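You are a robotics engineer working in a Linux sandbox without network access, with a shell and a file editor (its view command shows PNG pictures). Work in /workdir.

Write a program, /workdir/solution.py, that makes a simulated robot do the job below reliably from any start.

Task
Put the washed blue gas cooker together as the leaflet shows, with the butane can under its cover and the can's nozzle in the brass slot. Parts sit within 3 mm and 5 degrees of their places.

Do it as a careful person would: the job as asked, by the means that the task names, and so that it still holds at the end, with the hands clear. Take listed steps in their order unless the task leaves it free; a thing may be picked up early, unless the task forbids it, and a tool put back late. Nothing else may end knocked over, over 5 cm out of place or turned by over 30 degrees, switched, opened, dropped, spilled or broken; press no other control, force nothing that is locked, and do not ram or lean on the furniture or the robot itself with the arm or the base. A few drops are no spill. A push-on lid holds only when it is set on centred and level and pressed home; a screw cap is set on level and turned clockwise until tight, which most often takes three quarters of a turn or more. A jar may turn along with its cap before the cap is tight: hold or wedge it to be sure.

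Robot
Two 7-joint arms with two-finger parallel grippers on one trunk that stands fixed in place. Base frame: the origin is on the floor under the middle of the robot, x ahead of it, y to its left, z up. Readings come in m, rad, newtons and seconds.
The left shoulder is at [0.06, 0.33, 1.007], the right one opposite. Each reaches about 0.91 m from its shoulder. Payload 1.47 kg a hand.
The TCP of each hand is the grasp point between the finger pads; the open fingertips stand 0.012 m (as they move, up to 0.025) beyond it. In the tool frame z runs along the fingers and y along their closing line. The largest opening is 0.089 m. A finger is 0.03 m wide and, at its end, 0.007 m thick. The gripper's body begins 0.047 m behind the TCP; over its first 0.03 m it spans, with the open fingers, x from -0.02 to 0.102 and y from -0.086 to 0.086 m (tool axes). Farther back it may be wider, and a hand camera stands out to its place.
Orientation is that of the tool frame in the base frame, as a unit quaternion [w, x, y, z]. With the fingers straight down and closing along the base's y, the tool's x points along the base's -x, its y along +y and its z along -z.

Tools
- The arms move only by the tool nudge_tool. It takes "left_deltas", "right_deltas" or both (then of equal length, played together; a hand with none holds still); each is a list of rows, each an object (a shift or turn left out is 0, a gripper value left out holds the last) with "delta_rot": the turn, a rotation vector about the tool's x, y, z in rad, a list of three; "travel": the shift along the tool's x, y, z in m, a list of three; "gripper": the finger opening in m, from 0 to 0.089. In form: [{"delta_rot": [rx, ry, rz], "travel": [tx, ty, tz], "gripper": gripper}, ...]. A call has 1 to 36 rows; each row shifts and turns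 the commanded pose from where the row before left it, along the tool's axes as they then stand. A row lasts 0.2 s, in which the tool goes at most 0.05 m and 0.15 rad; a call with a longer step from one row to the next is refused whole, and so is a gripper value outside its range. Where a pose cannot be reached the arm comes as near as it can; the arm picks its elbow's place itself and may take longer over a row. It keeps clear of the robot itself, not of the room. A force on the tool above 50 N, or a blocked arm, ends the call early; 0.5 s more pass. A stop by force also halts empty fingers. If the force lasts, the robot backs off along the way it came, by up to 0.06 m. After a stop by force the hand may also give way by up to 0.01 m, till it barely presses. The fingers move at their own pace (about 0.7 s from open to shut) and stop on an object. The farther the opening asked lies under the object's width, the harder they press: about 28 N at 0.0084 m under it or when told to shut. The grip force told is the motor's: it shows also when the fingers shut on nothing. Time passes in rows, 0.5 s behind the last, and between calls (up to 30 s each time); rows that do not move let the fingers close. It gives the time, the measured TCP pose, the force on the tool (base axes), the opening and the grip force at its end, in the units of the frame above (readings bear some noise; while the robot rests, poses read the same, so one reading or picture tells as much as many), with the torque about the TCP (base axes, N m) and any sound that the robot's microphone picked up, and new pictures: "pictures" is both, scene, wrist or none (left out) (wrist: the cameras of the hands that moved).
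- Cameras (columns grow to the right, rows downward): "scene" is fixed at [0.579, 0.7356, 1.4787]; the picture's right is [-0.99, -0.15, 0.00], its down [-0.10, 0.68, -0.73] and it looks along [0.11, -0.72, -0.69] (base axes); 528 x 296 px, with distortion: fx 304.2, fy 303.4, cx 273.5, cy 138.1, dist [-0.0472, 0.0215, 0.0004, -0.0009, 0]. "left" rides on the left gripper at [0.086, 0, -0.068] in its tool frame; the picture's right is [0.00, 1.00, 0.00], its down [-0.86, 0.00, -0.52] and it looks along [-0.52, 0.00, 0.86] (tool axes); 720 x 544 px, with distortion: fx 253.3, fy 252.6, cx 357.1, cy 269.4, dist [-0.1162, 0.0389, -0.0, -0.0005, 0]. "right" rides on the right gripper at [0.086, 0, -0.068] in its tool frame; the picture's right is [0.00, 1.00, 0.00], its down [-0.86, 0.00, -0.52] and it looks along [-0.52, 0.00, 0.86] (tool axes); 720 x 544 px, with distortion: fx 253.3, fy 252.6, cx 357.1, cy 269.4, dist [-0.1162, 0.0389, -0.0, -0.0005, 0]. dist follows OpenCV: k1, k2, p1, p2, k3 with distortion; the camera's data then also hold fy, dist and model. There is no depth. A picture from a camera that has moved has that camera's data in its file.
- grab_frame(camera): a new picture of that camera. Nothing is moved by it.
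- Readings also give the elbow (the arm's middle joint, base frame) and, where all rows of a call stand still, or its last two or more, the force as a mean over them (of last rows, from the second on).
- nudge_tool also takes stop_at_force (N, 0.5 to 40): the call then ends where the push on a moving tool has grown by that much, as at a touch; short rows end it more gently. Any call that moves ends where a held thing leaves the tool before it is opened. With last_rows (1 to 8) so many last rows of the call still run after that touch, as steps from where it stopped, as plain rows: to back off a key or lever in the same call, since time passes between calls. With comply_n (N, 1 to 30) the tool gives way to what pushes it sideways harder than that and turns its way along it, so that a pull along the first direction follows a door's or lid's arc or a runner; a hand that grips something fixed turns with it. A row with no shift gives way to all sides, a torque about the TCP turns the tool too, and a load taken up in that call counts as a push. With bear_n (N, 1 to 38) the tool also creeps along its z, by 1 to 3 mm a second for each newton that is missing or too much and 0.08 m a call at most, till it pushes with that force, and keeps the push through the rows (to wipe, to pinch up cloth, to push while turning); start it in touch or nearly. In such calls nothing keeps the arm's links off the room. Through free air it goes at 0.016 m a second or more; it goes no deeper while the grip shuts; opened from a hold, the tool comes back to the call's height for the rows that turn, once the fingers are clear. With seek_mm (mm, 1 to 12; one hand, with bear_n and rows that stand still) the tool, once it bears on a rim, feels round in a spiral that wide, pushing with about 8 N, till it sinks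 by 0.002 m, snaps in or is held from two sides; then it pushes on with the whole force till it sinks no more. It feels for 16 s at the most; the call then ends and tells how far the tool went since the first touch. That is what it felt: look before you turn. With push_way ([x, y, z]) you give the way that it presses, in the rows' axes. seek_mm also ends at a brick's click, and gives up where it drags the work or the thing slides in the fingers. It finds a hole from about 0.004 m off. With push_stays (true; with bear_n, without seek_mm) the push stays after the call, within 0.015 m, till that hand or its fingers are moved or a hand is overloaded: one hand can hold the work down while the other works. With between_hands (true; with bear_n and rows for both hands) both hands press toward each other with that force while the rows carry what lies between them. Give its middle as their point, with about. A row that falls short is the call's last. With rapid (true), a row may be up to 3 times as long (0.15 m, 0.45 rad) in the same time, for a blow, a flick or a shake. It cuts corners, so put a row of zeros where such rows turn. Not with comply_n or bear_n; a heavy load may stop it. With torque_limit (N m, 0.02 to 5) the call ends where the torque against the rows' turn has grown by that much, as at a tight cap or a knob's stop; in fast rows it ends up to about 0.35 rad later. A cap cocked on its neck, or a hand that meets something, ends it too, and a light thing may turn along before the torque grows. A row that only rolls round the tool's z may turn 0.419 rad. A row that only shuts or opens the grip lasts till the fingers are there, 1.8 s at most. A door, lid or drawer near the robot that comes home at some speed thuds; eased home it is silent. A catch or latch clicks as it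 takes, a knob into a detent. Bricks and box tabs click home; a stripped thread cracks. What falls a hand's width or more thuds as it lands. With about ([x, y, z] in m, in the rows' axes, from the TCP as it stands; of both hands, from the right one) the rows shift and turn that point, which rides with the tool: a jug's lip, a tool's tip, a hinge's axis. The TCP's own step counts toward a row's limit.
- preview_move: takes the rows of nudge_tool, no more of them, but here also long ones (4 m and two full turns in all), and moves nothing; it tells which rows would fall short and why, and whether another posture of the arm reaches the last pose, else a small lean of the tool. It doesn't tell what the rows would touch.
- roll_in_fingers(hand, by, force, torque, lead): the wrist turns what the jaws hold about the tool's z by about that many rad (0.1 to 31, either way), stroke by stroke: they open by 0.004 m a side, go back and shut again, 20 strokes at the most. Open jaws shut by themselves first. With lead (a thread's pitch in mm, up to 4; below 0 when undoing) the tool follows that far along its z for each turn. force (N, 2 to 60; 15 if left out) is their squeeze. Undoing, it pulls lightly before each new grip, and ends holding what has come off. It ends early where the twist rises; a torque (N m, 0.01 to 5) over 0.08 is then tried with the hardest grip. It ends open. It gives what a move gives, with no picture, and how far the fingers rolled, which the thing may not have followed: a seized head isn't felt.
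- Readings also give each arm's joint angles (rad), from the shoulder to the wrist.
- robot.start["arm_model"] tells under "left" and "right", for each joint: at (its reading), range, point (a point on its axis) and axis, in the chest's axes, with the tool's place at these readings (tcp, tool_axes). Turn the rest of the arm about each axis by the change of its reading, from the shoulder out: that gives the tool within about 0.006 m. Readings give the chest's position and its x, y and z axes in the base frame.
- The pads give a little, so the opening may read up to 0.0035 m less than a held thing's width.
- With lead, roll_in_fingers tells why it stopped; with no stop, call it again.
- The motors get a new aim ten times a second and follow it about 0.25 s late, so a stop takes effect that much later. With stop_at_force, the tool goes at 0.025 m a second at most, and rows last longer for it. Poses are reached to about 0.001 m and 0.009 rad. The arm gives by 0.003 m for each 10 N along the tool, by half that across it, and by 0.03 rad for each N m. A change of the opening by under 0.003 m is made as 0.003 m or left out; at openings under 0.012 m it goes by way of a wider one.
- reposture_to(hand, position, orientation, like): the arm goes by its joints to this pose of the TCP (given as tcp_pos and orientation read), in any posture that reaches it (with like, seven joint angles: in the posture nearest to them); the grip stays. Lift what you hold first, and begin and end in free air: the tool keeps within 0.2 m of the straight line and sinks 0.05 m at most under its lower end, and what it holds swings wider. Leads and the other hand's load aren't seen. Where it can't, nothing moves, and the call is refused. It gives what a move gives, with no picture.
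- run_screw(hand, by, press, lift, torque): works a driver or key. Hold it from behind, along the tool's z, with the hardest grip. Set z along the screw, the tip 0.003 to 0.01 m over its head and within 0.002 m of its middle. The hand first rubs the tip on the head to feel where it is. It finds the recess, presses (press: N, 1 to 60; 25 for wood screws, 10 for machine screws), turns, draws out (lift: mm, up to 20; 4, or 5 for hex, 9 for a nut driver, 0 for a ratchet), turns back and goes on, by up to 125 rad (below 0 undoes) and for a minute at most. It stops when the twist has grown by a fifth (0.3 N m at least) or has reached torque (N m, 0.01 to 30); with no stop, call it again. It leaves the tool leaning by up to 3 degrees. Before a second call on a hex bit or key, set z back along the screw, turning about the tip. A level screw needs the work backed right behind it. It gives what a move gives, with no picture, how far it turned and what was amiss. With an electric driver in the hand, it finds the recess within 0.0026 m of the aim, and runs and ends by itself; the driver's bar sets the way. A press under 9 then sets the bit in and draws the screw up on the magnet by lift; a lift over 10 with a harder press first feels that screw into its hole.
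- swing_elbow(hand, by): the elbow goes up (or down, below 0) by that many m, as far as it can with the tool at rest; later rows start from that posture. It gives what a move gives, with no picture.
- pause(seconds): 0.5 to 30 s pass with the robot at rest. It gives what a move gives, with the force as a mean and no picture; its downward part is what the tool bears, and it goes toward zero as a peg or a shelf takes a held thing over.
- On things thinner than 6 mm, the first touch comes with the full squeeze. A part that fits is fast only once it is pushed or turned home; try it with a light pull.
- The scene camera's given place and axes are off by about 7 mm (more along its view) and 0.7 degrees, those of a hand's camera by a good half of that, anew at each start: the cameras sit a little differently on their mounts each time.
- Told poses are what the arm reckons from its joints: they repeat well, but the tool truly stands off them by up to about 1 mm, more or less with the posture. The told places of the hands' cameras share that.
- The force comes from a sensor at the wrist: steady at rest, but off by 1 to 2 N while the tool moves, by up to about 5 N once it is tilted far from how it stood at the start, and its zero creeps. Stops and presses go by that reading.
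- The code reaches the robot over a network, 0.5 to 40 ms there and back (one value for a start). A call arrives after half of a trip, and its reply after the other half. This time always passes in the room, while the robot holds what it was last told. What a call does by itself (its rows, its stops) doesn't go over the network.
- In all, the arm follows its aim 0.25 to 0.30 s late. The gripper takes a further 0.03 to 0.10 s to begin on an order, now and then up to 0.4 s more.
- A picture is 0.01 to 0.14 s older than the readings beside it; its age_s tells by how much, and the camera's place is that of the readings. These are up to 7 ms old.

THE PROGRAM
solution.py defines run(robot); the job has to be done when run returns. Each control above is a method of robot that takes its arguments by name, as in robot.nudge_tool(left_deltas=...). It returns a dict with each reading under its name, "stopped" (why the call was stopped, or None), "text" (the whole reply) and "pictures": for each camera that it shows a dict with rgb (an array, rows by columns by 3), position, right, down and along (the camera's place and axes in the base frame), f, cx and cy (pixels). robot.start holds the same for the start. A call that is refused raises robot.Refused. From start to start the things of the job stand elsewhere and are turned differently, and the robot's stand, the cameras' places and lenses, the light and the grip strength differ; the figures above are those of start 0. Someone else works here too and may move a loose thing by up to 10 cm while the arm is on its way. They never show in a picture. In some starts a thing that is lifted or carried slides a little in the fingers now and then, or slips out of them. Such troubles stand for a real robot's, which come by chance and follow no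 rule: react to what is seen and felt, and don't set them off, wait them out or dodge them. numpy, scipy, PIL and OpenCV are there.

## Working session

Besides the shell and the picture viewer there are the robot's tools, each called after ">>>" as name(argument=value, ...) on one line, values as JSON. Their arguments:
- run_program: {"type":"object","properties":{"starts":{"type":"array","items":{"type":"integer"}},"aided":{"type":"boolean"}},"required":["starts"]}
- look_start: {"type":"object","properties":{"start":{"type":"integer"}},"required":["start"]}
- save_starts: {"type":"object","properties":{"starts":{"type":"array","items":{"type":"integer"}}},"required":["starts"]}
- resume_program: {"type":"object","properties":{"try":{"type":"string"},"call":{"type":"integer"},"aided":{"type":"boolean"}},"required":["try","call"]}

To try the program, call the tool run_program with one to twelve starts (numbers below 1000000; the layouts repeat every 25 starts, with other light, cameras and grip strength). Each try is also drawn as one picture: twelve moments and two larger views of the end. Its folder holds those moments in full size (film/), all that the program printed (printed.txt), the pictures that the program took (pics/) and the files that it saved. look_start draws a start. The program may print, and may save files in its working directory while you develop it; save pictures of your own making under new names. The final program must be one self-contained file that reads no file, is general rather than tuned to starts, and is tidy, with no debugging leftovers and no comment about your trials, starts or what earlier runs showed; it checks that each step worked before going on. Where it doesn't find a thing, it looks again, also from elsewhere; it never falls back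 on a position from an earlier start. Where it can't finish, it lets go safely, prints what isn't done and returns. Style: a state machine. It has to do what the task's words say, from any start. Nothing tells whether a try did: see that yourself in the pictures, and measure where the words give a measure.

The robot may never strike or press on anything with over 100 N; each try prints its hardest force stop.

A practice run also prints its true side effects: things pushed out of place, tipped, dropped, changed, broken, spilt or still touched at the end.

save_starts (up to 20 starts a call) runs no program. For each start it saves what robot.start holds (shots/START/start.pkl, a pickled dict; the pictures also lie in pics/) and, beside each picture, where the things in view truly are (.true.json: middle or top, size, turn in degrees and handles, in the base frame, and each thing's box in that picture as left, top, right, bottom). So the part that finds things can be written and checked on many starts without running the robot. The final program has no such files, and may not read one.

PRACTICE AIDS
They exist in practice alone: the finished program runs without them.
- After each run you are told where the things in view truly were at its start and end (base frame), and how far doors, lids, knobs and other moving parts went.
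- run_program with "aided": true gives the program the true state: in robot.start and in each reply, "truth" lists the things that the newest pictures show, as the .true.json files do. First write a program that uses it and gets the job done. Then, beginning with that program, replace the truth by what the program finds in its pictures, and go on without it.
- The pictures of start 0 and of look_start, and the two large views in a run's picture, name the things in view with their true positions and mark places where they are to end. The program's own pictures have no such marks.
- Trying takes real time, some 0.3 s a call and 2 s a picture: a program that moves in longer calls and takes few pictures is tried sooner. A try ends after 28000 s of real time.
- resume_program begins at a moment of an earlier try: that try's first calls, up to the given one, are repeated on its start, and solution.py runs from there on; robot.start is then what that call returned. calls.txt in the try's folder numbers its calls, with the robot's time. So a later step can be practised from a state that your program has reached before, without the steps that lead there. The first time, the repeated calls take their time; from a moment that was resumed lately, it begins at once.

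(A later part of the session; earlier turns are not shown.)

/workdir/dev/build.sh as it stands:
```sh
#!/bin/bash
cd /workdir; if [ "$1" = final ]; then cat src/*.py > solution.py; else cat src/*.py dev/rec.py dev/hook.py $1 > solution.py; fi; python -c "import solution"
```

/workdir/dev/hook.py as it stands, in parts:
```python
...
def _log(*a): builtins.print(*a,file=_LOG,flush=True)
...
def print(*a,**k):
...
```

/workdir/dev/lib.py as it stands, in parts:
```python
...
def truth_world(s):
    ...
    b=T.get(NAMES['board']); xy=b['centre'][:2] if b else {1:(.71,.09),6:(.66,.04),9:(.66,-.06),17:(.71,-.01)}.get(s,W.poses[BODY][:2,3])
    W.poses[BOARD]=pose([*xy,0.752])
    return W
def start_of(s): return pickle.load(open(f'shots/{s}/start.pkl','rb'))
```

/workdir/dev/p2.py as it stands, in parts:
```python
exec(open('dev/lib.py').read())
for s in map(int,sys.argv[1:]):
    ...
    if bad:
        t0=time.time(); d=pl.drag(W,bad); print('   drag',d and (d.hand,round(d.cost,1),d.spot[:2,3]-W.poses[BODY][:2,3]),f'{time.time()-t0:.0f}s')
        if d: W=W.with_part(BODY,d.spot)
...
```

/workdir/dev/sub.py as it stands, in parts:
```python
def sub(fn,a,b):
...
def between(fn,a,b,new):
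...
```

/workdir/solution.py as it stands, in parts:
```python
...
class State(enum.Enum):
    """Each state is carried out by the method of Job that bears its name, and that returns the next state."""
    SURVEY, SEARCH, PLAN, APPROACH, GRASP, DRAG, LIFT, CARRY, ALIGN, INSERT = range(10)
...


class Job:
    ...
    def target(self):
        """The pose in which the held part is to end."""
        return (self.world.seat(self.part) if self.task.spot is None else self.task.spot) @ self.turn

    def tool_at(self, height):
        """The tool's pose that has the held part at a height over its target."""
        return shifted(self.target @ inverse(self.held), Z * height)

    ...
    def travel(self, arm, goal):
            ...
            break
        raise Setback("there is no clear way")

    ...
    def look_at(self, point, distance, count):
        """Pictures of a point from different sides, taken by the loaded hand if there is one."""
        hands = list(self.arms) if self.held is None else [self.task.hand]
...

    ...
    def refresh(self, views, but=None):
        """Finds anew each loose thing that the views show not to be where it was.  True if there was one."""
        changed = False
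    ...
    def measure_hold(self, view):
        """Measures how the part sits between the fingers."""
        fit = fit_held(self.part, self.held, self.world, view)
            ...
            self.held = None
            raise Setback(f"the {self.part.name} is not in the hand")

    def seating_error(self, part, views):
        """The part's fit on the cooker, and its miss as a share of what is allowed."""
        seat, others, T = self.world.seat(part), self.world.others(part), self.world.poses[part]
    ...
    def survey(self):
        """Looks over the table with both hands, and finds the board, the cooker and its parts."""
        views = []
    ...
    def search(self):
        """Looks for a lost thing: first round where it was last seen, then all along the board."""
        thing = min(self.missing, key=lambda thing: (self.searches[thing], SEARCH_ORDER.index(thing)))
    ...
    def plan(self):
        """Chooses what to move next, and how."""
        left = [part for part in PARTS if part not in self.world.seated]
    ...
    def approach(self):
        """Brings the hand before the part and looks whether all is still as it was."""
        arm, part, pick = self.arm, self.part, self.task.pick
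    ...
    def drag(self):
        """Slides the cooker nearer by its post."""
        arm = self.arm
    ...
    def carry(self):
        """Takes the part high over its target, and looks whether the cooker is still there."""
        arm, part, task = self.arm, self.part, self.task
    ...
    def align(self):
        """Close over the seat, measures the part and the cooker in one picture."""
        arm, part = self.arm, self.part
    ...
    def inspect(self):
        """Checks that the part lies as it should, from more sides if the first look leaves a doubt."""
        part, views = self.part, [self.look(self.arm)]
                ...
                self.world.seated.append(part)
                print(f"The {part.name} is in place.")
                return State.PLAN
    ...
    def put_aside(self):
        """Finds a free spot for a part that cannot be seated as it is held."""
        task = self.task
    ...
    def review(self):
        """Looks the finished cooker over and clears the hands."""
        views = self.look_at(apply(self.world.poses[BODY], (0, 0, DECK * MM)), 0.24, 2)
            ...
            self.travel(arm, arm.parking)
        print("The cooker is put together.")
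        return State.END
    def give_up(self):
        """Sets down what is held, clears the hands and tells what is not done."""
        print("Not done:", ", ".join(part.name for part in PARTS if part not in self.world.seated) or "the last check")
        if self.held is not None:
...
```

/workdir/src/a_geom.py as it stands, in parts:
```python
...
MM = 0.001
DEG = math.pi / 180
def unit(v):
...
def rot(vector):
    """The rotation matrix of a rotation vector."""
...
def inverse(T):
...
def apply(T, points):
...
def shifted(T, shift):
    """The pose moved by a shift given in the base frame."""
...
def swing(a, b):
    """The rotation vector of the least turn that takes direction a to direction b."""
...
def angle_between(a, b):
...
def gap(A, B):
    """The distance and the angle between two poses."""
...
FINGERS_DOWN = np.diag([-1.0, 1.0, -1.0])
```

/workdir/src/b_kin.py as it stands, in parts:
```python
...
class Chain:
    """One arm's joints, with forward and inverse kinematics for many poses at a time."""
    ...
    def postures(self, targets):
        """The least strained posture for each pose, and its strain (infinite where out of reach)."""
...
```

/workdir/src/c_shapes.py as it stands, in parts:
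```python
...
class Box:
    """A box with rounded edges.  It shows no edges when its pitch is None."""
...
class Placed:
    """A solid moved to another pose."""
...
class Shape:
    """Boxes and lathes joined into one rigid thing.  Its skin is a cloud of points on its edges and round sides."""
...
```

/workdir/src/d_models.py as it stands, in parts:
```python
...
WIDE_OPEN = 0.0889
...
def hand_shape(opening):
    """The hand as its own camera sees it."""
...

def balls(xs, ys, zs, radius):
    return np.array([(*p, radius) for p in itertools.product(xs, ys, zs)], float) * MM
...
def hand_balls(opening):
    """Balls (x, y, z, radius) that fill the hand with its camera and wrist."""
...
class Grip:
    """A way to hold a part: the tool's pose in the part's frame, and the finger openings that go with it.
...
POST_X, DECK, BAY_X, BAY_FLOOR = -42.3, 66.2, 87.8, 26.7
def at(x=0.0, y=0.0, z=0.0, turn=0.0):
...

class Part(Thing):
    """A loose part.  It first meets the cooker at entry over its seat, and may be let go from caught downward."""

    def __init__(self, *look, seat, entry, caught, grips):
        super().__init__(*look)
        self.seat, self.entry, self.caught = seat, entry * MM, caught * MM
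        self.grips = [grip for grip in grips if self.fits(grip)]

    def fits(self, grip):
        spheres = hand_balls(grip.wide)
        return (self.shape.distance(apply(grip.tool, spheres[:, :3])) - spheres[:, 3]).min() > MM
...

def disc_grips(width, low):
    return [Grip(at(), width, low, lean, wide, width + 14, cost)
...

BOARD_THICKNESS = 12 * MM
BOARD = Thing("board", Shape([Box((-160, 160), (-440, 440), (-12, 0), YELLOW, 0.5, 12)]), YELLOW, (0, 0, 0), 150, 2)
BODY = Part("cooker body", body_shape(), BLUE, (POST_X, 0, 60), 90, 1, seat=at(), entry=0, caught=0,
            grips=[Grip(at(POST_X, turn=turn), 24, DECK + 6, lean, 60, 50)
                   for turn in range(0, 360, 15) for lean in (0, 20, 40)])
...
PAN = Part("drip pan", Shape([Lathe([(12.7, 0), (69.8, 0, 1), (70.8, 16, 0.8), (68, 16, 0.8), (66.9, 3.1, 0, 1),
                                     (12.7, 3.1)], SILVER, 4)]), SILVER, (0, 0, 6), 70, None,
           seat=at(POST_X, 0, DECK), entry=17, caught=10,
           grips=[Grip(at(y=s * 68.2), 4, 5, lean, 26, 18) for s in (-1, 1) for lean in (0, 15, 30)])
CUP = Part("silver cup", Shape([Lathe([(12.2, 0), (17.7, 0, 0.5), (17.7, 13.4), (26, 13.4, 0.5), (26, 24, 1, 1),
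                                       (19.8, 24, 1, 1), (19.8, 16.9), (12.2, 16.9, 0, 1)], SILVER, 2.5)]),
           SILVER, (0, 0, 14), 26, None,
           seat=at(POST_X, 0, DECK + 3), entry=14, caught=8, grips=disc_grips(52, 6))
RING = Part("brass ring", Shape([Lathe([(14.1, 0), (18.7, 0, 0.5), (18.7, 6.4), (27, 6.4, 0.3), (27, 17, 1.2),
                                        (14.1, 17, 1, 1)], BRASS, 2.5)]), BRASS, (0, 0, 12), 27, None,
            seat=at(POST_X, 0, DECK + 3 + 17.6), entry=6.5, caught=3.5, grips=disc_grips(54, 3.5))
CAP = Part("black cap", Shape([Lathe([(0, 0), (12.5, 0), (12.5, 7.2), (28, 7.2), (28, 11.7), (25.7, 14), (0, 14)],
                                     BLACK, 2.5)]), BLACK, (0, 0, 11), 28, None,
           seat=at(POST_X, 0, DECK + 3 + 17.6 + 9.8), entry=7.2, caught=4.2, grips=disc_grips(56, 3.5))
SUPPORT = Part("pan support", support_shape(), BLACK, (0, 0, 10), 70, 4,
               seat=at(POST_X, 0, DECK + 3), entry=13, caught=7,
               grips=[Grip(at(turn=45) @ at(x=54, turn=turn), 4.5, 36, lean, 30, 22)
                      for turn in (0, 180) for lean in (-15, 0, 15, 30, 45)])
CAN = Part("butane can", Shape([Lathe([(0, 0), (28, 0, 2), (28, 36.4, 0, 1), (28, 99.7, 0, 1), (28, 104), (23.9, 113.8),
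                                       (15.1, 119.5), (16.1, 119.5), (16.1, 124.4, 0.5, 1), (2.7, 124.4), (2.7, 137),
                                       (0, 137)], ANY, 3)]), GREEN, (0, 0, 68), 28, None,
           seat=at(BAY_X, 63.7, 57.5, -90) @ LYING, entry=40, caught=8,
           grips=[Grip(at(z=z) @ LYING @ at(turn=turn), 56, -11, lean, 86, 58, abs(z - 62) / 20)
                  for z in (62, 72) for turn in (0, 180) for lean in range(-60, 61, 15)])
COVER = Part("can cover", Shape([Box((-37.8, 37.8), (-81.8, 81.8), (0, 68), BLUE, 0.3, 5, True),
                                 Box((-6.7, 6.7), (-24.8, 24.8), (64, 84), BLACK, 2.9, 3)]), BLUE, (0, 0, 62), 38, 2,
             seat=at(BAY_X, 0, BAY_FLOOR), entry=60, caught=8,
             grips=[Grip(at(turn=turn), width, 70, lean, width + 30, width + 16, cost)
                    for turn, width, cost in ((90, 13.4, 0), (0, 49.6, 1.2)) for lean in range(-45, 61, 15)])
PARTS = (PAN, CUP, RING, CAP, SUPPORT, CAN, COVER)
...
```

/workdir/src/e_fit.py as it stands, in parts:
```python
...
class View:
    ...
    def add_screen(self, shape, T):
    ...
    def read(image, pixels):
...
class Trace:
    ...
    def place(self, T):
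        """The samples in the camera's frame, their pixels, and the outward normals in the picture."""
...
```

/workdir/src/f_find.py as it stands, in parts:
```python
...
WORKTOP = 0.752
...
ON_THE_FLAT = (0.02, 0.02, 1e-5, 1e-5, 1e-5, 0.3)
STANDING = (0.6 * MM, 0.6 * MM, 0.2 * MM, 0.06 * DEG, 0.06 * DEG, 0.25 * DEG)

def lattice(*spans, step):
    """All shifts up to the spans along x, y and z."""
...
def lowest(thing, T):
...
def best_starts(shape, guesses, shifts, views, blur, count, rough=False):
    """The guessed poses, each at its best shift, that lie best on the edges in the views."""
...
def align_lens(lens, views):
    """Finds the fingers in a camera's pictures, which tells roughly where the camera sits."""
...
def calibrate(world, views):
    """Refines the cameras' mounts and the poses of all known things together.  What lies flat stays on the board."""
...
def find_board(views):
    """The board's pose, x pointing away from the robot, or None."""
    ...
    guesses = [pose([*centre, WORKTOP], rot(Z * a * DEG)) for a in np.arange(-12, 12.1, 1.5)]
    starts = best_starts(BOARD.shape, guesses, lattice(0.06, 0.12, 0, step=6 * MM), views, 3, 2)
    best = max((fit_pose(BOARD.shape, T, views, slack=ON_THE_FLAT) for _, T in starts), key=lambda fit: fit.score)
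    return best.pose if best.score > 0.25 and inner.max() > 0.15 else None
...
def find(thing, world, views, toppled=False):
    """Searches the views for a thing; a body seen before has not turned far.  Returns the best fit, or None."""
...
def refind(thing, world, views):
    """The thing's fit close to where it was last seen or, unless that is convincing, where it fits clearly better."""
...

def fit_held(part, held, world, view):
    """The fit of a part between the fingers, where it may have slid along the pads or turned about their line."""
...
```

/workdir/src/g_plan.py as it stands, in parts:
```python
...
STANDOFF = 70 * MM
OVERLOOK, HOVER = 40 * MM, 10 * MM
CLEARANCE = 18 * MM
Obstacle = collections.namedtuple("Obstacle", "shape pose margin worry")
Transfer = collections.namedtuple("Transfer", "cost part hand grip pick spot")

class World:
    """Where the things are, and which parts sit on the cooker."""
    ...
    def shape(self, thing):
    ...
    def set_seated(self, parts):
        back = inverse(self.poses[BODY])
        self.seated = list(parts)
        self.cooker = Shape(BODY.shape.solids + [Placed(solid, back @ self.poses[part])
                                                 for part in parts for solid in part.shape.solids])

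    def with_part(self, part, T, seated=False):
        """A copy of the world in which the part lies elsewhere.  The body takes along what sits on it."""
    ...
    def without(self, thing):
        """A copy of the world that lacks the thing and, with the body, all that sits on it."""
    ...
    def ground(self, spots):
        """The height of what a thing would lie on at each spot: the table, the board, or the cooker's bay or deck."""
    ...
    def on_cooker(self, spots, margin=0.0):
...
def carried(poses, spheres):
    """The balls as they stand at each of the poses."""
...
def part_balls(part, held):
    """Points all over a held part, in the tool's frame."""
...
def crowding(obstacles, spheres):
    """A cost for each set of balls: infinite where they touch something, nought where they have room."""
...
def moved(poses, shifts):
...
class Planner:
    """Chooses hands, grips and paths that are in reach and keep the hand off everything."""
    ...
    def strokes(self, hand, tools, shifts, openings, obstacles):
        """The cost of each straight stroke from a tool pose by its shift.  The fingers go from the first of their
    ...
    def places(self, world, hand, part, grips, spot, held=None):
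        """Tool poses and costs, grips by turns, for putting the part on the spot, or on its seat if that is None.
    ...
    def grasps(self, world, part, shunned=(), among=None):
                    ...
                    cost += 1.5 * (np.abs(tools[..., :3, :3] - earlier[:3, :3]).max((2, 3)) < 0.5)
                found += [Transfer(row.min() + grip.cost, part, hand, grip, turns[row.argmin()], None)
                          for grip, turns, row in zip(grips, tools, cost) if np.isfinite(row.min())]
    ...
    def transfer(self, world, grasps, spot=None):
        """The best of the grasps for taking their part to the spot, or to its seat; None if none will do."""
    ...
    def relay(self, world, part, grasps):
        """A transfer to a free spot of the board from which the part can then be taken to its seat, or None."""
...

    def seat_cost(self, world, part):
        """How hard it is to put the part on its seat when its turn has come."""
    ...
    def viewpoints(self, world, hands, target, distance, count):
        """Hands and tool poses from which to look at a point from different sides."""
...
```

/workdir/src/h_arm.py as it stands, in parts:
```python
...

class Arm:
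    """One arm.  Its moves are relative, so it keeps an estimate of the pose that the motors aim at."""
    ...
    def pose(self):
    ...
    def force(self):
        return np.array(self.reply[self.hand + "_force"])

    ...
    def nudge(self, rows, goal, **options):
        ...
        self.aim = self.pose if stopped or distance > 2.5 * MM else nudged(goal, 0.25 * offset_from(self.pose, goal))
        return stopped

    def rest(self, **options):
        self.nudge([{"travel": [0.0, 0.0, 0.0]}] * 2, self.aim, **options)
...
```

```bash
cd /workdir && cat > /tmp/e.py <<'EOF'
exec(open('dev/sub.py').read())
F='src/f_find.py'; G='src/g_plan.py'; D='src/d_models.py'; H='src/h_arm.py'
sub(F,'''    starts = best_starts(BOARD.shape, guesses, lattice(0.06, 0.12, 0, step=6 * MM), views, 3, 2)
''','''    starts = [best_starts(BOARD.shape, guesses, lattice(0.02, 0.12, 0, step=6 * MM) + X * x, views, 3, 1)[0]
              for x in (-0.04, 0, 0.04)]
''')
sub(D,'''def balls(''','''def whole_hand(opening):
    """The hand with its camera and wrist, for the other hand to keep off."""
    return Shape(hand_shape(opening).solids + [Box((-65, 105), (-25, 25), (-125, -60)), Box((-48, 48), (-48, 48), (-290, -120))])


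def balls(''')
between(D,'class Part(Thing):','    def fits','''class Part(Thing):
    """A loose part.  It first meets the cooker at entry over its seat, stands a push of that many newtons on the
    way in, and may be let go from caught downward.  Its back grips take it when it lies on its back."""

    def __init__(self, *look, seat, entry, caught, push, grips, back_grips=()):
        super().__init__(*look)
        self.seat, self.entry, self.caught, self.push = seat, entry * MM, caught * MM, push
        self.grips, self.back_grips = ([grip for grip in some if self.fits(grip)] for some in (grips, back_grips))

''')
between(D,'def disc_grips','BOARD_THICKNESS =','''def overturned(height):
    return pose(Z * height * MM, rot(X * math.pi))


def disc_grips(width, low, base=np.eye(4)):
    return [Grip(base, width, low, lean, wide, width + 14, cost)
            for lean in (-15, 0, 15, 30, 45, 60) for wide, cost in ((width + 26, 0), (width + 12, 0.5))]


''')
sub(D,'entry=0, caught=0,','entry=0, caught=0, push=0,')
sub(D,'entry=17, caught=10,','entry=17, caught=10, push=4,')
sub(D,'entry=14, caught=8, grips=disc_grips(52, 6))','entry=14, caught=8, push=7,\n           grips=disc_grips(52, 6), back_grips=disc_grips(52, 3, overturned(24)))')
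sub(D,'entry=6.5, caught=3.5, grips=disc_grips(54, 3.5))','entry=6.5, caught=3.5, push=3.5,\n            grips=disc_grips(54, 3.5), back_grips=disc_grips(54, 3, overturned(17)))')
sub(D,'entry=7.2, caught=4.2, grips=disc_grips(56, 3.5))','entry=7.2, caught=4.2, push=3.5,\n           grips=disc_grips(56, 3.5), back_grips=disc_grips(56, 2.3, overturned(14)))')
sub(D,'entry=13, caught=7,','entry=13, caught=7, push=4,')
sub(D,'''for turn in (0, 180) for lean in (-15, 0, 15, 30, 45)])''','''for turn in (0, 180) for lean in (-15, 0, 15, 30, 45, 60)],
               back_grips=[Grip(overturned(57) @ at(x=63.3, turn=turn), 3.3, 43, lean, 28, 22)
                           for turn in (90, 270) for lean in (0, 30, 60)])''')
sub(D,'entry=40, caught=8,','entry=40, caught=6, push=5,')
sub(D,'entry=60, caught=8,','entry=60, caught=8, push=3.5,')
sub(G,'''"cost part hand grip pick spot")''','''"cost part hand grip pick spot hand_over", defaults=(None, False))''')
sub(G,'turns[row.argmin()], None)','turns[row.argmin()])')
sub(G,'''    def seat_cost''','''    def meeting(self, world, task, held):
        """The tool pose in which the part can be offered to the other hand, and that hand's transfer; or None."""
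        part, (taker,) = task.part, set(self.chains) - {task.hand}
        seating = np.minimum(self.places(world, taker, part, part.grips, None)[1].min(1), 3)
        giver = [Obstacle(whole_hand(task.grip.loose), np.eye(4), 4 * MM, 2)]
        takes = []
        for grip, cost in zip(part.grips, seating):
            tools = held @ part.turns @ grip.tool
            crowd = np.max([crowding(giver, carried(tools @ pose(-Z * back), hand_balls(opening)))
                            for back, opening in ((0, grip.width), (0, grip.wide), (0.03, grip.wide))], 0)
            takes += [(c + cost + grip.cost, grip, tool) for c, tool in zip(crowd, tools) if np.isfinite(c)]
        takes = sorted(takes, key=lambda take: take[0])[:12]

        across = Y if task.hand == "right" else -Y
        offers = np.array([pose(apply(world.poses[BOARD], (-0.08, y, z)),
                                rot(Z * azimuth * DEG) @ rot(swing(-Z, across) * lean / 90) @ rot(Z * roll * DEG) @ FINGERS_DOWN)
                           for y in (-0.22, 0, 0.22) for z in (0.14, 0.22) for azimuth in (-30, 0, 30)
                           for lean in (60, 90) for roll in range(0, 360, 45)])
        obstacles = [o._replace(margin=CLEARANCE) for o in world.obstacles(part)]
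        openings = np.tile((task.grip.width, task.grip.loose), (len(offers), 1))
        offering = self.strokes(task.hand, offers, -STANDOFF * offers[:, :3, 2], openings, obstacles)
        offering += crowding(obstacles, carried(offers, part_balls(part, held))) + 5 * offers[:, 2, 3]
        offering += world.on_cooker(offers[:, :2, 3], 0.03)
        best = np.argsort(offering)[:min(120, np.isfinite(offering).sum())]
        if not takes or not len(best):
            return None
        tools = np.array([offers[k] @ tool for k in best for _, _, tool in takes])
        openings = np.array([(grip.width, grip.wide) for _ in best for _, grip, _ in takes])
        cost = self.strokes(taker, tools, -STANDOFF * tools[:, :3, 2], openings, obstacles)
        cost += np.add.outer(offering[best], [take[0] for take in takes]).ravel()
        k = cost.argmin()
        if not np.isfinite(cost[k]):
            return None
        return offers[best[k // len(takes)]], Transfer(cost[k], part, taker, takes[k % len(takes)][1], tools[k])

    def turn_over(self, world, part, shunned):
        """A grasp from which the other hand can take the part over, or None."""
        among = dict.fromkeys(self.chains, part.grips + part.back_grips)
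        for grasp in sorted(self.grasps(world, part, shunned, among), key=lambda grasp: grasp.cost)[:6]:
            if self.meeting(world, grasp, inverse(grasp.grip.tool)):
                return grasp._replace(hand_over=True)
        return None

    def seat_cost''')
sub(H,'''class Arm:''','''class Slip(Setback):
    """The held part has left the hand."""


class Arm:''')
sub(H,'''        return stopped

    def rest''','''        if stopped and "left the tool" in stopped:
            raise Slip("the part has left the hand")
        return stopped

    def rest''')
sub(H,'''return np.array(self.reply[self.hand + "_force"])''','''return np.array(self.reply.get(self.hand + "_mean force", self.reply[self.hand + "_force"]))''')
EOF
python /tmp/e.py
cat > src/i_job.py <<'EOF'

# ------------------------------------------------------------------------------------- the state machine

SEARCH_ORDER = (BODY, COVER, CAN, PAN, SUPPORT, RING, CAP, CUP)
MOST_STEPS, MOST_GRASPS, MOST_SEARCHES, MOST_INSERTIONS, MOST_SETBACKS = 600, 12, 3, 4, 4
ABOVE_ALL = 0.23


class State(enum.Enum):
    """Each state is carried out by the method of Job that bears its name, and that returns the next state."""
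    SURVEY, SEARCH, PLAN, APPROACH, GRASP, DRAG, LIFT, HAND_OVER, CARRY, ALIGN = range(10)
    INSERT, RELEASE, INSPECT, PUT_ASIDE, RECOVER, REVIEW, GIVE_UP, END = range(10, 18)


class Job:
    def __init__(self, robot):
        self.arms = {hand: Arm(robot, hand) for hand in ("left", "right")}
        self.planner = Planner({hand: Chain(robot.start, hand) for hand in self.arms})
        self.world = World()
        self.task = None      # the transfer in hand
        self.held = None      # the pose of the held part in the tool's frame
        self.turn = None      # in which of its like turns the held part is to be put down
        self.origin = None    # where the held part was taken from
        self.missing = {}     # the things that are lost, and the points where they were last seen
        self.shunned = collections.defaultdict(list)
        self.grasps, self.searches, self.doubts = (collections.Counter() for _ in range(3))
        self.insertions = self.setbacks = 0

    def run(self):
        state = State.SURVEY
        for step in itertools.count():
            if state is State.END:
                return
            try:
                state = self.carry_out(State.GIVE_UP if step > MOST_STEPS else state)
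            except Setback as setback:
                print(f"Setback in {state.name}: {setback}.")
                if isinstance(setback, Slip):
                    self.lose_part()
                state = State.RECOVER

    def carry_out(self, state):
        return getattr(self, state.name.lower())()

    # ---- moving

    @property
    def arm(self):
        return self.arms[self.task.hand]

    @property
    def part(self):
        return self.task.part

    @property
    def target(self):
        """The pose in which the held part is to end."""
        return (self.world.seat(self.part) if self.task.spot is None else self.task.spot) @ self.turn

    def tool_at(self, height, aside=0.0):
        """The tool's pose that has the held part at a height over its target."""
        return shifted(self.target @ inverse(self.held), Z * height + aside)

    def hop(self, arm, goal):
        q, strain = self.planner.chains[arm.hand].postures([goal])
        return np.isfinite(strain[0]) and arm.reposture(goal, q[0])

    def travel(self, arm, goal, beside=()):
        """Takes a hand and its load to the goal, over all that is in the way.
        The other arm makes room first, unless it is among the obstacles given with beside."""
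        for other in self.arms.values():
            if other is not arm and goal is not arm.parking and not beside and gap(other.pose, other.parking)[0] > 0.03:
                self.travel(other, other.parking)
        loaded = self.held is not None and arm is self.arm
        load = part_balls(self.part, self.held) if loaded else np.zeros((1, 4))
        spheres, step = np.vstack([hand_balls(round(arm.opening, 3)), load]), LOADED_STEP if loaded else FREE_STEP
        routes = functools.partial(self.planner.routes, arm.hand, arm.joints, arm.aim, goal, spheres,
                                   [*self.world.obstacles(), *beside])
        for legs in itertools.islice(routes(), 3):
            if arm.can_follow(sum(legs, [])):
                for leg in legs:
                    stopped = max(gap(arm.aim, leg[-1])) > 2 * MM and arm.follow(leg, step)
                    if stopped:
                        raise Setback(stopped)
                return
        high = self.world.table + ABOVE_ALL + np.linalg.norm(load[:, :3], axis=1).max()
        for up, across, _ in itertools.islice(routes(high), 1):
            arm.move(up[0], step)
            if self.hop(arm, across[-1]):
                return arm.move(goal, step)
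        raise Setback("there is no clear way")

    def withdraw(self, arm, height):
        """Raises the hand; at the end of its reach it comes in toward the shoulder."""
        top = shifted(arm.aim, Z * height)
        if arm.follow([top], NEAR_STEP, stop_at_force=10):
            inward = unit((self.planner.chains[arm.hand].shoulder - top[:3, 3]) * [1, 1, 0])
            arm.follow([shifted(top, inward * 0.3 * (top - arm.pose)[2, 3])], NEAR_STEP, stop_at_force=15)

    def close_on(self, arm, grip):
        """Shuts the fingers, and tells whether they have stopped on something of the right width."""
        arm.set_fingers(0)
        return -5 * MM < arm.opening - grip.width < 3.5 * MM

    def lower(self, aside):
        """Lowers the held part till it bears on something.  Returns its height over the target."""
        self.arm.follow([self.tool_at(-5 * MM, aside)], TOUCH_STEP, stop_at_force=self.part.push)
        return (self.arm.pose - self.tool_at(0))[2, 3]

    # ---- looking

    def look(self, arm):
        view = arm.look()
        if self.held is not None and arm is self.arm:
            view.add_screen(self.part.shape, view.tool @ self.held)
        return view

    def look_at(self, point, distance, count):
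        """Pictures of a point from different sides, taken by the loaded hand if there is one."""
        hands = list(self.arms) if self.held is None else [self.task.hand]
        views = []
        for hand, tool in self.planner.viewpoints(self.world, hands, point, distance, count):
            self.travel(self.arms[hand], tool)
            views.append(self.look(self.arms[hand]))
        return views

    def note(self, thing, fit):
        """Takes a new sighting into the world, or counts the thing as lost.  Returns how far it has moved."""
        old = self.world.poses.get(thing)
        if fit is None:
            if old is not None:
                self.missing[thing] = apply(old, thing.shape.middle)
                self.world = self.world if thing is BODY else self.world.without(thing)
            return np.inf
        self.missing.pop(thing, None)
        self.world = self.world.with_part(thing, fit.pose)
        strayed = np.inf if old is None else gap(old, fit.pose)[0]
        if thing is BODY and strayed > 6 * MM:
            self.world.stance = fit.pose
        return strayed

    def track(self, thing, views):
        return self.note(thing, refind(thing, self.world, views))

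    def refresh(self, views, but=None):
        """Finds anew each loose thing that the views show not to be where it was.  True if there was one."""
        changed = False
        for thing in SEARCH_ORDER:
            if thing is not but and thing in self.world.poses and thing not in self.world.seated:
                fit = fit_pose(self.world.shape(thing), self.world.poses[thing], views, self.world.others(thing), (4, 2), SNUG)
                if fit.seen > 40 and fit.score < 0.25:
                    changed |= self.track(thing, views) > 5 * MM
        return changed

    def measure_hold(self, view):
        """Measures how the part sits between the fingers."""
        fit = fit_held(self.part, self.held, self.world, view)
        gripping = self.arm.opening > max(self.task.grip.width - 8 * MM, 1.5 * MM)
        if not gripping and fit.merit < 0.5:
            raise Slip(f"the {self.part.name} is not in the hand")
        if fit.merit > 0.25:
            self.held = inverse(view.tool) @ fit.pose
            view.add_screen(self.part.shape, fit.pose)

    def lose_part(self):
        if self.held is not None:
            x, y, _ = apply(self.arm.pose @ self.held, self.part.shape.middle)
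            self.missing[self.part] = np.array([x, y, self.world.ground(np.array([x, y])) + 0.01])
            self.held = None

    def seating_error(self, part, views):
        """The part's fit on the cooker, and its miss as a share of what is allowed."""
        seat, others = self.world.seat(part), self.world.others(part)
        T = self.world.poses.get(part, seat)
        level = min(seat @ part.turns, key=lambda turned: gap(turned, T)[1])
        free = max((fit_pose(part.shape, shifted(level, Z * h * MM), views, others, slack=[5 * MM] * 3 + [0.1] * 3)
                    for h in (0, 5, 12)), key=lambda fit: fit.merit)
        fit = fit_pose(part.shape, level, views, others, slack=ON_THE_FLAT, axes=self.world.poses[BODY][:3, :3])
        fit = fit if fit.score > free.score - 0.08 else free
        distance = np.linalg.norm(apply(fit.pose, part.shape.middle) - apply(seat, part.shape.middle))
        angle = angle_between(fit.pose[:3, 2], seat[:3, 2]) if part.round else gap(fit.pose, level)[1]
        return fit, max(distance / (2.8 * MM), angle / (4 * DEG)) if fit.sure else np.inf

    def accept(self, part, views):
        """Counts the part as seated if the views bear that out."""
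        fit, error = self.seating_error(part, views)
        if error < 1:
            self.note(part, fit)
            self.world.set_seated([*self.world.seated, part])
            print(f"The {part.name} is in place.")
        return fit, error < 1

    # ---- states

    def survey(self):
        """Looks over the table with both hands, and finds the board, the cooker and its parts."""
        views, wider = [], 0.06 * self.searches[BOARD]
        self.searches[BOARD] += 1
        self.hop(self.arms["right"], self.arms["right"].parking)
        for arm in self.arms.values():
            mine = []
            for y, azimuth, lean in ((0.36, 10, 15), (0.02, -60, 10), (0.16, 50, 20)):
                point = np.array([0.62, arm.side * y, WORKTOP])
                self.hop(arm, gaze(point, 0.33 + wider, (180 + arm.side * azimuth) * DEG, lean * DEG))
                mine.append(self.look(arm))
            self.hop(arm, arm.parking)
            align_lens(arm.lens, mine)
            views += mine
        board = find_board(views)
        if board is None:
            return State.SURVEY if self.searches[BOARD] < MOST_SEARCHES else State.GIVE_UP
        self.world.poses[BOARD] = board
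        for thing in SEARCH_ORDER:
            self.missing[thing] = board[:3, 3]
            self.note(thing, find(thing, self.world, views))
            if thing in (BODY, SEARCH_ORDER[-1]):
                calibrate(self.world, views)
        self.world.stance = self.world.poses.get(BODY)
        return State.PLAN

    def search(self):
        """Looks for a lost thing: first round where it was last seen, then all along the board."""
        thing = min(self.missing, key=lambda thing: (self.searches[thing], SEARCH_ORDER.index(thing)))
        self.searches[thing] += 1
        board, views = self.world.poses[BOARD], []
        sweep = [apply(board, (x, y, 0)) for x in (0, -0.14) for y in (0.38, 0.13, -0.13, -0.38)]
        rounds = [([self.missing[thing]], 0.2 + 0.04 * self.searches[thing], 3), (sweep[:4], 0.28, 2), (sweep[4:], 0.3, 1)]
        for points, distance, count in rounds:
            for point in points:
                views += self.look_at(point, distance, count)
            self.refresh(views, but=thing)
            if self.grasps[thing] and thing is not BODY and self.accept(thing, views)[1]:
                break
            fits = [find(thing, self.world, views, toppled) for toppled in (False, True)[:1 + (thing is not BODY)]]
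            if any(fits):
                self.note(thing, max(filter(None, fits), key=lambda fit: fit.merit))
                break
        if thing not in self.missing:
            self.searches[thing] = 0
        return State.PLAN if self.held is None else State.CARRY

    def plan(self):
        """Chooses what to move next, and how."""
        world, planner = self.world, self.planner
        left = [part for part in PARTS if part not in world.seated]
        if not left:
            return State.REVIEW
        part, needed = left[0], {BODY, left[0]} & set(self.missing)
        if any(self.searches[thing] >= MOST_SEARCHES for thing in needed) or self.grasps[part] >= MOST_GRASPS:
            return State.GIVE_UP
        if needed or any(not self.searches[thing] for thing in self.missing):
            return State.SEARCH
        self.task = None
        if CUP in left and self.grasps[BODY] < 3:
            beyond = [later for later in left if planner.seat_cost(world, later) > 3.5]
            self.task = beyond and (planner.drag(world, beyond, 1.2) or planner.drag(world, beyond, 2.5))
        if not self.task:
            grasps = planner.grasps(world, part, self.shunned[part])
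            self.task = (planner.transfer(world, grasps) or planner.relay(world, part, grasps)
                         or planner.turn_over(world, part, self.shunned[part]))
        if self.task:
            return State.APPROACH
        self.doubts[part] += 1
        self.note(part, None)
        return State.SEARCH if self.doubts[part] < MOST_SEARCHES else State.GIVE_UP

    def approach(self):
        """Brings the hand before the part and looks whether all is still as it was."""
        arm, part, pick = self.arm, self.part, self.task.pick
        self.travel(arm, pick @ pose(-STANDOFF * Z))
        views = [self.look(arm)]
        strayed = self.track(part, views)
        if self.refresh(views, but=part) or strayed > 6 * MM:
            return State.PLAN
        tools = self.world.poses[part] @ part.turns @ self.task.grip.tool
        self.task = self.task._replace(pick=min(tools, key=lambda tool: gap(tool, pick)[1]))
        return State.GRASP if gap(self.task.pick, pick)[1] < 10 * DEG else State.PLAN

    def grasp(self):
        """Feels its way in, looks that the part is between the fingers, and shuts them."""
        arm, part, grip, pick = self.arm, self.part, self.task.grip, self.task.pick
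        self.grasps[part] += 1
        arm.set_fingers(grip.wide)
        if not arm.follow([pick @ pose(-Z * d) for d in (STANDOFF - 5 * MM, 25 * MM)], NEAR_STEP, stop_at_force=5):
            arm.follow([pick], 0.003, stop_at_force=5)
        there = fit_pose(self.world.shape(part), self.world.poses[part], [self.look(arm)], self.world.others(part), (8, 4, 2), SNUG)
        if there.score > 0.3 and gap(there.pose, self.world.poses[part])[0] < 6 * MM:
            if gap(arm.pose, pick)[0] < 3 * MM and self.close_on(arm, grip):
                if part is BODY:
                    return State.DRAG
                self.origin = self.world.poses.pop(part)
                self.held = inverse(arm.pose) @ self.origin
                self.insertions = self.setbacks = 0
                return State.LIFT
            self.shunned[part].append(pick)
            arm.set_fingers(grip.wide)
        arm.follow([pick @ pose(-STANDOFF * Z)], NEAR_STEP, stop_at_force=10)
        arm.set_fingers(WIDE_OPEN)
        self.track(part, [self.look(arm)])
        return State.PLAN

    def drag(self):
        """Slides the cooker nearer by its post."""
        arm, body, start = self.arm, self.world.poses[BODY], self.arm.aim
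        arm.follow([shifted(start, (self.task.spot - body)[:3, 3] * [1, 1, 0])], NEAR_STEP, stop_at_force=25)
        self.world = self.world.with_part(BODY, shifted(body, (arm.pose - start)[:3, 3] * [1, 1, 0]))
        arm.set_fingers(self.task.grip.loose)
        self.withdraw(arm, 0.08)
        arm.set_fingers(WIDE_OPEN)
        self.track(BODY, [self.look(arm)])
        return State.PLAN

    def lift(self):
        arm = self.arm
        arm.move(shifted(arm.aim, Z * 0.04), NEAR_STEP, stop_at_force=15)
        self.measure_hold(self.look(arm))
        return State.CARRY

    def hand_over(self):
        """Passes the part to the other hand, which takes it from its right side."""
        giver, part = self.arm, self.part
        meeting = self.planner.meeting(self.world, self.task, self.held)
        if not meeting:
            return State.PUT_ASIDE
        offer, task = meeting
        taker, held = self.arms[task.hand], self.held
        self.travel(giver, offer)
        self.measure_hold(self.look(giver))
        if max(np.divide(gap(held, self.held), (5 * MM, 8 * DEG))) > 1:
            return State.HAND_OVER
        hand = whole_hand(round(giver.opening, 3))
        self.travel(taker, task.pick @ pose(-STANDOFF * Z), [Obstacle(hand, giver.pose, 0, 0)])
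        T = giver.pose @ self.held
        fit = fit_pose(part.shape, T, [self.look(taker)], [(hand, giver.pose)], slack=SNUG)
        T = fit.pose if fit.sure else T
        pick = min(T @ part.turns @ task.grip.tool, key=lambda tool: gap(tool, task.pick)[1])
        taker.set_fingers(task.grip.wide)
        stopped = taker.follow([pick @ pose(-Z * (STANDOFF - 5 * MM)), pick], 0.003, stop_at_force=4)
        if stopped or not self.close_on(taker, task.grip):
            raise Setback(f"the {part.name} was not taken over")
        loose, self.task, self.held = self.task.grip.loose, task, inverse(taker.pose) @ T
        giver.set_fingers(loose)
        giver.move(giver.aim @ pose(-STANDOFF * Z), NEAR_STEP)
        giver.set_fingers(WIDE_OPEN)
        self.travel(giver, giver.parking, [Obstacle(whole_hand(round(taker.opening, 3)), taker.pose, 0, 0),
                                           Obstacle(part.shape, T, 0, 0)])
        self.measure_hold(self.look(taker))
        return State.CARRY

    def carry(self):
        """Takes the part high over its target, and looks whether the cooker is still there."""
        arm, part, task = self.arm, self.part, self.task
        if task.hand_over:
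            return State.HAND_OVER
        if task.spot is None and BODY in self.missing:
            return State.SEARCH if self.searches[BODY] < MOST_SEARCHES else State.PUT_ASIDE
        tools, cost = (a[0] for a in self.planner.places(self.world, task.hand, part, [task.grip], task.spot, self.held))
        if cost.min() > task.cost + 4:
            return State.PUT_ASIDE
        self.turn = part.turns[np.argmin(cost + [0.1 * gap(tool, arm.pose)[1] for tool in tools])]
        self.travel(arm, self.tool_at(part.entry + OVERLOOK))
        view = self.look(arm)
        self.measure_hold(view)
        if task.spot is None:
            self.track(BODY, [view])
        return State.ALIGN if self.still_over_target(part.entry + OVERLOOK) else State.CARRY

    def still_over_target(self, height):
        distance, angle = gap(self.arm.pose, self.tool_at(height))
        return distance < 8 * MM and angle < 8 * DEG and (self.task.spot is not None or BODY not in self.missing)

    def align(self):
        """Close over the seat, measures the part and the cooker in one picture."""
        arm, part = self.arm, self.part
        if self.task.spot is None:
            arm.follow([self.tool_at(part.entry + HOVER)], NEAR_STEP, stop_at_force=5)
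            view = self.look(arm)
            self.measure_hold(view)
            self.track(BODY, [view])
            if not self.still_over_target(part.entry + HOVER):
                self.insertions += 1
                return State.CARRY if self.insertions < MOST_INSERTIONS else State.PUT_ASIDE
        return State.INSERT

    def insert(self):
        """Lowers the part, feeling round for the way in where it catches.  The depth tells whether it is in."""
        arm, part, seating = self.arm, self.part, self.task.spot is None
        self.insertions += 1
        arm.follow([self.tool_at(part.entry + 4 * MM if seating else 10 * MM)], NEAR_STEP, stop_at_force=5)
        arm.rest()
        unloaded, height = arm.force, self.lower(0.0)
        for probe in range(8 if seating else 0):
            if height < part.caught * (0.6 if probe < 2 else 1):
                break
            arm.rest()
            here, push = (arm.pose - self.tool_at(height))[:3, 3], (arm.force - unloaded) * [1, 1, 0]
            if np.linalg.norm(push) > 0.7:
                aside = here + unit(push) * 0.8 * MM
            else:
                aside = rot(Z * 2.4 * (probe + 8 * self.insertions)) @ X * math.sqrt(probe * self.insertions) * 0.75 * MM
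            arm.follow([self.tool_at(height + 1.5 * MM, here), self.tool_at(height + 1.5 * MM, aside)], TOUCH_STEP, stop_at_force=6)
            height = self.lower(aside)
        if height < (part.caught if seating else 8 * MM):
            return State.RELEASE
        self.withdraw(arm, max(part.entry + HOVER - height, 5 * MM))
        return State.ALIGN if seating and self.insertions < MOST_INSERTIONS else State.PUT_ASIDE

    def release(self):
        arm, part = self.arm, self.part
        self.world.poses[part], self.held = self.target, None
        arm.set_fingers(self.task.grip.loose)
        self.withdraw(arm, part.entry + OVERLOOK)
        arm.set_fingers(WIDE_OPEN)
        return State.INSPECT

    def inspect(self):
        """Checks that the part lies as it should, from more sides if the first look leaves a doubt."""
        part, views = self.part, [self.look(self.arm)]
        if self.task.spot is not None:
            self.track(part, views)
            return State.PLAN
        for again in (False, True):
            if again:
                views += self.look_at(apply(self.world.seat(part), part.shape.middle), 0.17, 2)
            self.track(BODY, views)
            fit, seated = self.accept(part, views)
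            if seated:
                return State.PLAN
        self.note(part, fit if fit.merit > 0.45 else None)
        return State.PLAN

    def put_aside(self):
        """Finds a free spot for a part that cannot be seated as it is held."""
        task = self.task
        self.shunned[self.part].append(task.pick)
        spots = sorted(free_spots(self.world, self.part), key=lambda spot: gap(spot, self.origin)[0])
        for spot in [*spots[:60], self.origin]:
            if task.spot is None or gap(spot, task.spot)[0] > 0.03:
                cost = self.planner.places(self.world, task.hand, self.part, [task.grip], spot, self.held)[1].min()
                if cost < 3:
                    self.task = task._replace(cost=cost, spot=spot, hand_over=False)
                    return State.CARRY
        return State.GIVE_UP

    def recover(self):
        """After a setback: frees the hands, and looks at how things stand now."""
        self.setbacks += 1
        for arm in self.arms.values():
            if gap(arm.pose, arm.parking)[0] > 0.03 and (self.held is None or arm is not self.arm):
                arm.set_fingers(min(arm.opening + 0.012, WIDE_OPEN))
                arm.follow([arm.aim @ pose(-0.04 * Z)], NEAR_STEP, stop_at_force=10)
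                arm.set_fingers(WIDE_OPEN)
                self.refresh([self.look(arm)])
        if self.held is None:
            return State.PLAN
        self.withdraw(self.arm, 0.02)
        self.measure_hold(self.look(self.arm))
        if self.setbacks >= 2 * MOST_SETBACKS:
            return State.GIVE_UP
        return State.CARRY if self.setbacks % MOST_SETBACKS else State.PUT_ASIDE

    def review(self):
        """Looks the finished cooker over and clears the hands."""
        views = self.look_at(apply(self.world.poses[BODY], (0, 0, DECK * MM)), 0.24, 2)
        self.track(BODY, views)
        for part in (SUPPORT, CAP, COVER):
            fit, error = self.seating_error(part, views)
            if error > 1.6:
                self.world.set_seated(other for other in self.world.seated if other is not part)
                self.note(part, None)
                return State.PLAN
        for arm in self.arms.values():
            self.travel(arm, arm.parking)
        print("The cooker is put together.")
        return State.END

    def give_up(self):
        """Sets down what is held, clears the hands and tells what is not done."""
        print("Not done:", ", ".join(part.name for part in PARTS if part not in self.world.seated) or "the last check")
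        if self.held is not None:
            arm = self.arm
            drop = lowest(self.part, arm.pose @ self.held) - self.world.table
            self.held = None
            arm.follow([shifted(arm.aim, -Z * drop)], 0.003, stop_at_force=4)
            arm.set_fingers(self.task.grip.loose)
            self.withdraw(arm, 0.1)
        return State.END


def run(robot):
    Job(robot).run()
EOF
python - <<'EOF'
exec(open('dev/sub.py').read())
sub('src/f_find.py','STANDING =','SNUG = (2 * MM, 2 * MM, 2 * MM, 2 * DEG, 2 * DEG, 2 * DEG)\nSTANDING =')
sub('src/g_plan.py','''        self.seated = list(parts)
        self.cooker = Shape(BODY.shape.solids + [Placed(solid, back @ self.poses[part])
                                                 for part in parts for solid in part.shape.solids])''','''        self.seated = list(parts)
        self.cooker = Shape(BODY.shape.solids + [Placed(solid, back @ self.poses[part])
                                                 for part in self.seated for solid in part.shape.solids])''')
sub('dev/hook.py',"def fit_held(","""_fit_pose=fit_pose
def fit_pose(shape,T,views,others=(),spans=(8,5,3,2,2),**k):
    return _fit_pose(shape,T,views,others,spans,**k)
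def fit_pose(*a,**k):
    f=_fit_pose(*a,**k)
    if len(a)>4 and a[4]==(8,4,2): _log(f'   there sc{f.score:.2f} s{f.seen:.0f} d{(f.pose-a[1])[:3,3]/MM}')
    return f
def fit_held(""")
sub('dev/p2.py','x>5]','x>3.5]'); sub('dev/p2.py','d=pl.drag(W,bad)','d=pl.drag(W,bad,1.2) or pl.drag(W,bad,2.5)')
sub('dev/lib.py','    W.poses[BOARD]=pose([*xy,0.752])','    W.poses[BOARD]=pose([*xy,0.752]); W.stance=W.poses[BODY]')
EOF
dev/build.sh; dev/par.sh dev/p2.py 1 4 6 9 16 17 19 0
cat > dev/p3.py <<'EOF'
exec(open('dev/lib.py').read())
for s in map(int,sys.argv[1:]):
    st=start_of(s); pl=Planner({h:Chain(st,h) for h in ('left','right')}); W=truth_world(s)
    for p in PARTS:
        if p.back_grips and p in W.poses:
            T=pose([*W.poses[p][:2,3],0],rot(X*math.pi)); T=shifted(T,Z*(0.752-lowest(p,T))); t0=time.time()
            w=W.with_part(p,T); g=pl.turn_over(w,p,()); m=g and pl.meeting(w,g,inverse(g.grip.tool))
            print(s,p.name,g and (g.hand,round(g.cost,1)),m and (m[0][:3,3],m[0][:3,2],m[0][:3,0],round(m[1].cost-5*m[0][2,3],1),m[1].pick[:3,2]),f'{time.time()-t0:.0f}s')
        W=W.with_part(p,W.seat(p),True)
EOF
dev/par.sh dev/p3.py 0 3
```

```text
1 2 [0.739 0.126] [0.1 0.1 0.4 0.4 0.  inf 0. ] 2s
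   drag ('left', np.float64(0.0), array([-0.06,  0.  ])) 13s
      pan:l0.2 cup:l0.7 ing:l0.4 cap:l0.5 ort:r0.1 can:RELAY ('left', np.float64(2.0), array([ 0.59, -0.15,  0.78]), array([0.707, 0.707, 0.   ])) from [ 0.584 -0.117] 1s ver:r3.7
4 88 [0.67  0.008] [0.1 0.1 0.4 0.4 0.  0.2 0. ] 3s
      pan:l0.2 cup:l0.2 ing:l0.5 cap:l0.5 ort:r0.1 can:l0.7 ver:r0.4
6 1 [0.675 0.039] [0.1 0.1 0.4 0.4 0.  2.  0. ] 3s
      pan:l0.2 cup:l0.1 ing:l0.4 cap:l0.5 ort:r0.0 can:RELAY ('right', np.float64(3.4), array([ 0.58 , -0.131,  0.78 ]), array([-0., -1.,  0.])) from [ 0.579 -0.175] 3s ver:r2.0
9 22 [ 0.626 -0.06 ] [0.1 0.1 0.4 0.4 0.  0.2 0. ] 4s
      pan:l0.2 cup:l0.1 ing:l0.5 cap:l0.5 ort:r0.0 can:RELAY ('left', np.float64(0.7), array([0.54, 0.1 , 0.78]), array([0.707, 0.707, 0.   ])) from [ 0.522 -0.268] 1s ver:r1.3
16 87 [ 0.633 -0.026] [0.1 0.1 0.4 0.4 0.  0.2 0. ] 4s
      pan:l0.2 cup:l0.2 ing:l0.5 cap:l0.5 ort:r0.1 can:l0.3 ver:r0.1
17 -180 [ 0.686 -0.047] [0.1 0.1 0.4 0.4 0.  0.2 0. ] 3s
      pan:l0.2 cup:r0.2 ing:l0.8 cap:l0.8 ort:r0.4 can:r0.3 ver:r0.1
19 -92 [0.693 0.098] [0.1 0.1 0.4 0.4 0.  0.2 0. ] 3s
      pan:l0.2 cup:l0.1 ing:l0.4 cap:l0.5 ort:r0.1 can:r0.3 ver:r0.1
0 -91 [ 0.699 -0.009] [0.1 0.1 0.4 0.4 0.  0.2 0. ] 3s
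      pan:l0.2 cup:l0.2 ing:l0.5 cap:l0.5 ort:r0.1 can:r0.7 ver:r0.1
0 silver cup ('left', np.float64(0.0)) (array([0.619, 0.211, 0.972]), array([ 0., -1., -0.]), array([ 0.707,  0.   , -0.707]), np.float64(0.2), array([-0.183,  0.966, -0.183])) 4s
0 brass ring ('left', np.float64(0.0)) (array([0.619, 0.211, 0.972]), array([ 0., -1., -0.]), array([ 0.707,  0.   , -0.707]), np.float64(0.5), array([-0.183,  0.966, -0.183])) 3s
0 black cap ('left', np.float64(0.0)) (array([0.619, 0.211, 0.972]), array([ 0., -1., -0.]), array([ 0.707,  0.   , -0.707]), np.float64(0.5), array([-0.183,  0.966, -0.183])) 3s
0 pan support ('right', np.float64(0.4)) (array([0.619, 0.211, 0.892]), array([ 0.   ,  0.866, -0.5  ]), array([-0.707, -0.354, -0.612]), np.float64(0.1), array([-0.1  , -0.983,  0.153])) 2s
3 silver cup ('left', np.float64(0.0)) (array([0.522, 0.199, 0.892]), array([-0.5  , -0.866, -0.   ]), array([ 0.612, -0.354,  0.707]), np.float64(0.2), array([ 0.641,  0.745, -0.183])) 5s
3 brass ring ('left', np.float64(0.0)) (array([0.522, 0.199, 0.892]), array([-0.5  , -0.866, -0.   ]), array([ 0.612, -0.354,  0.707]), np.float64(0.5), array([ 0.641,  0.745, -0.183])) 4s
3 black cap ('left', np.float64(0.0)) (array([0.522, 0.199, 0.892]), array([-0.5  , -0.866, -0.   ]), array([ 0.612, -0.354,  0.707]), np.float64(0.5), array([ 0.641,  0.745, -0.183])) 4s
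3 pan support ('right', np.float64(0.0)) (array([0.522, 0.199, 0.892]), array([-0.433,  0.75 , -0.5  ]), array([-0.866, -0.5  ,  0.   ]), np.float64(0.0), array([ 0.433, -0.75 ,  0.5  ])) 3s
```

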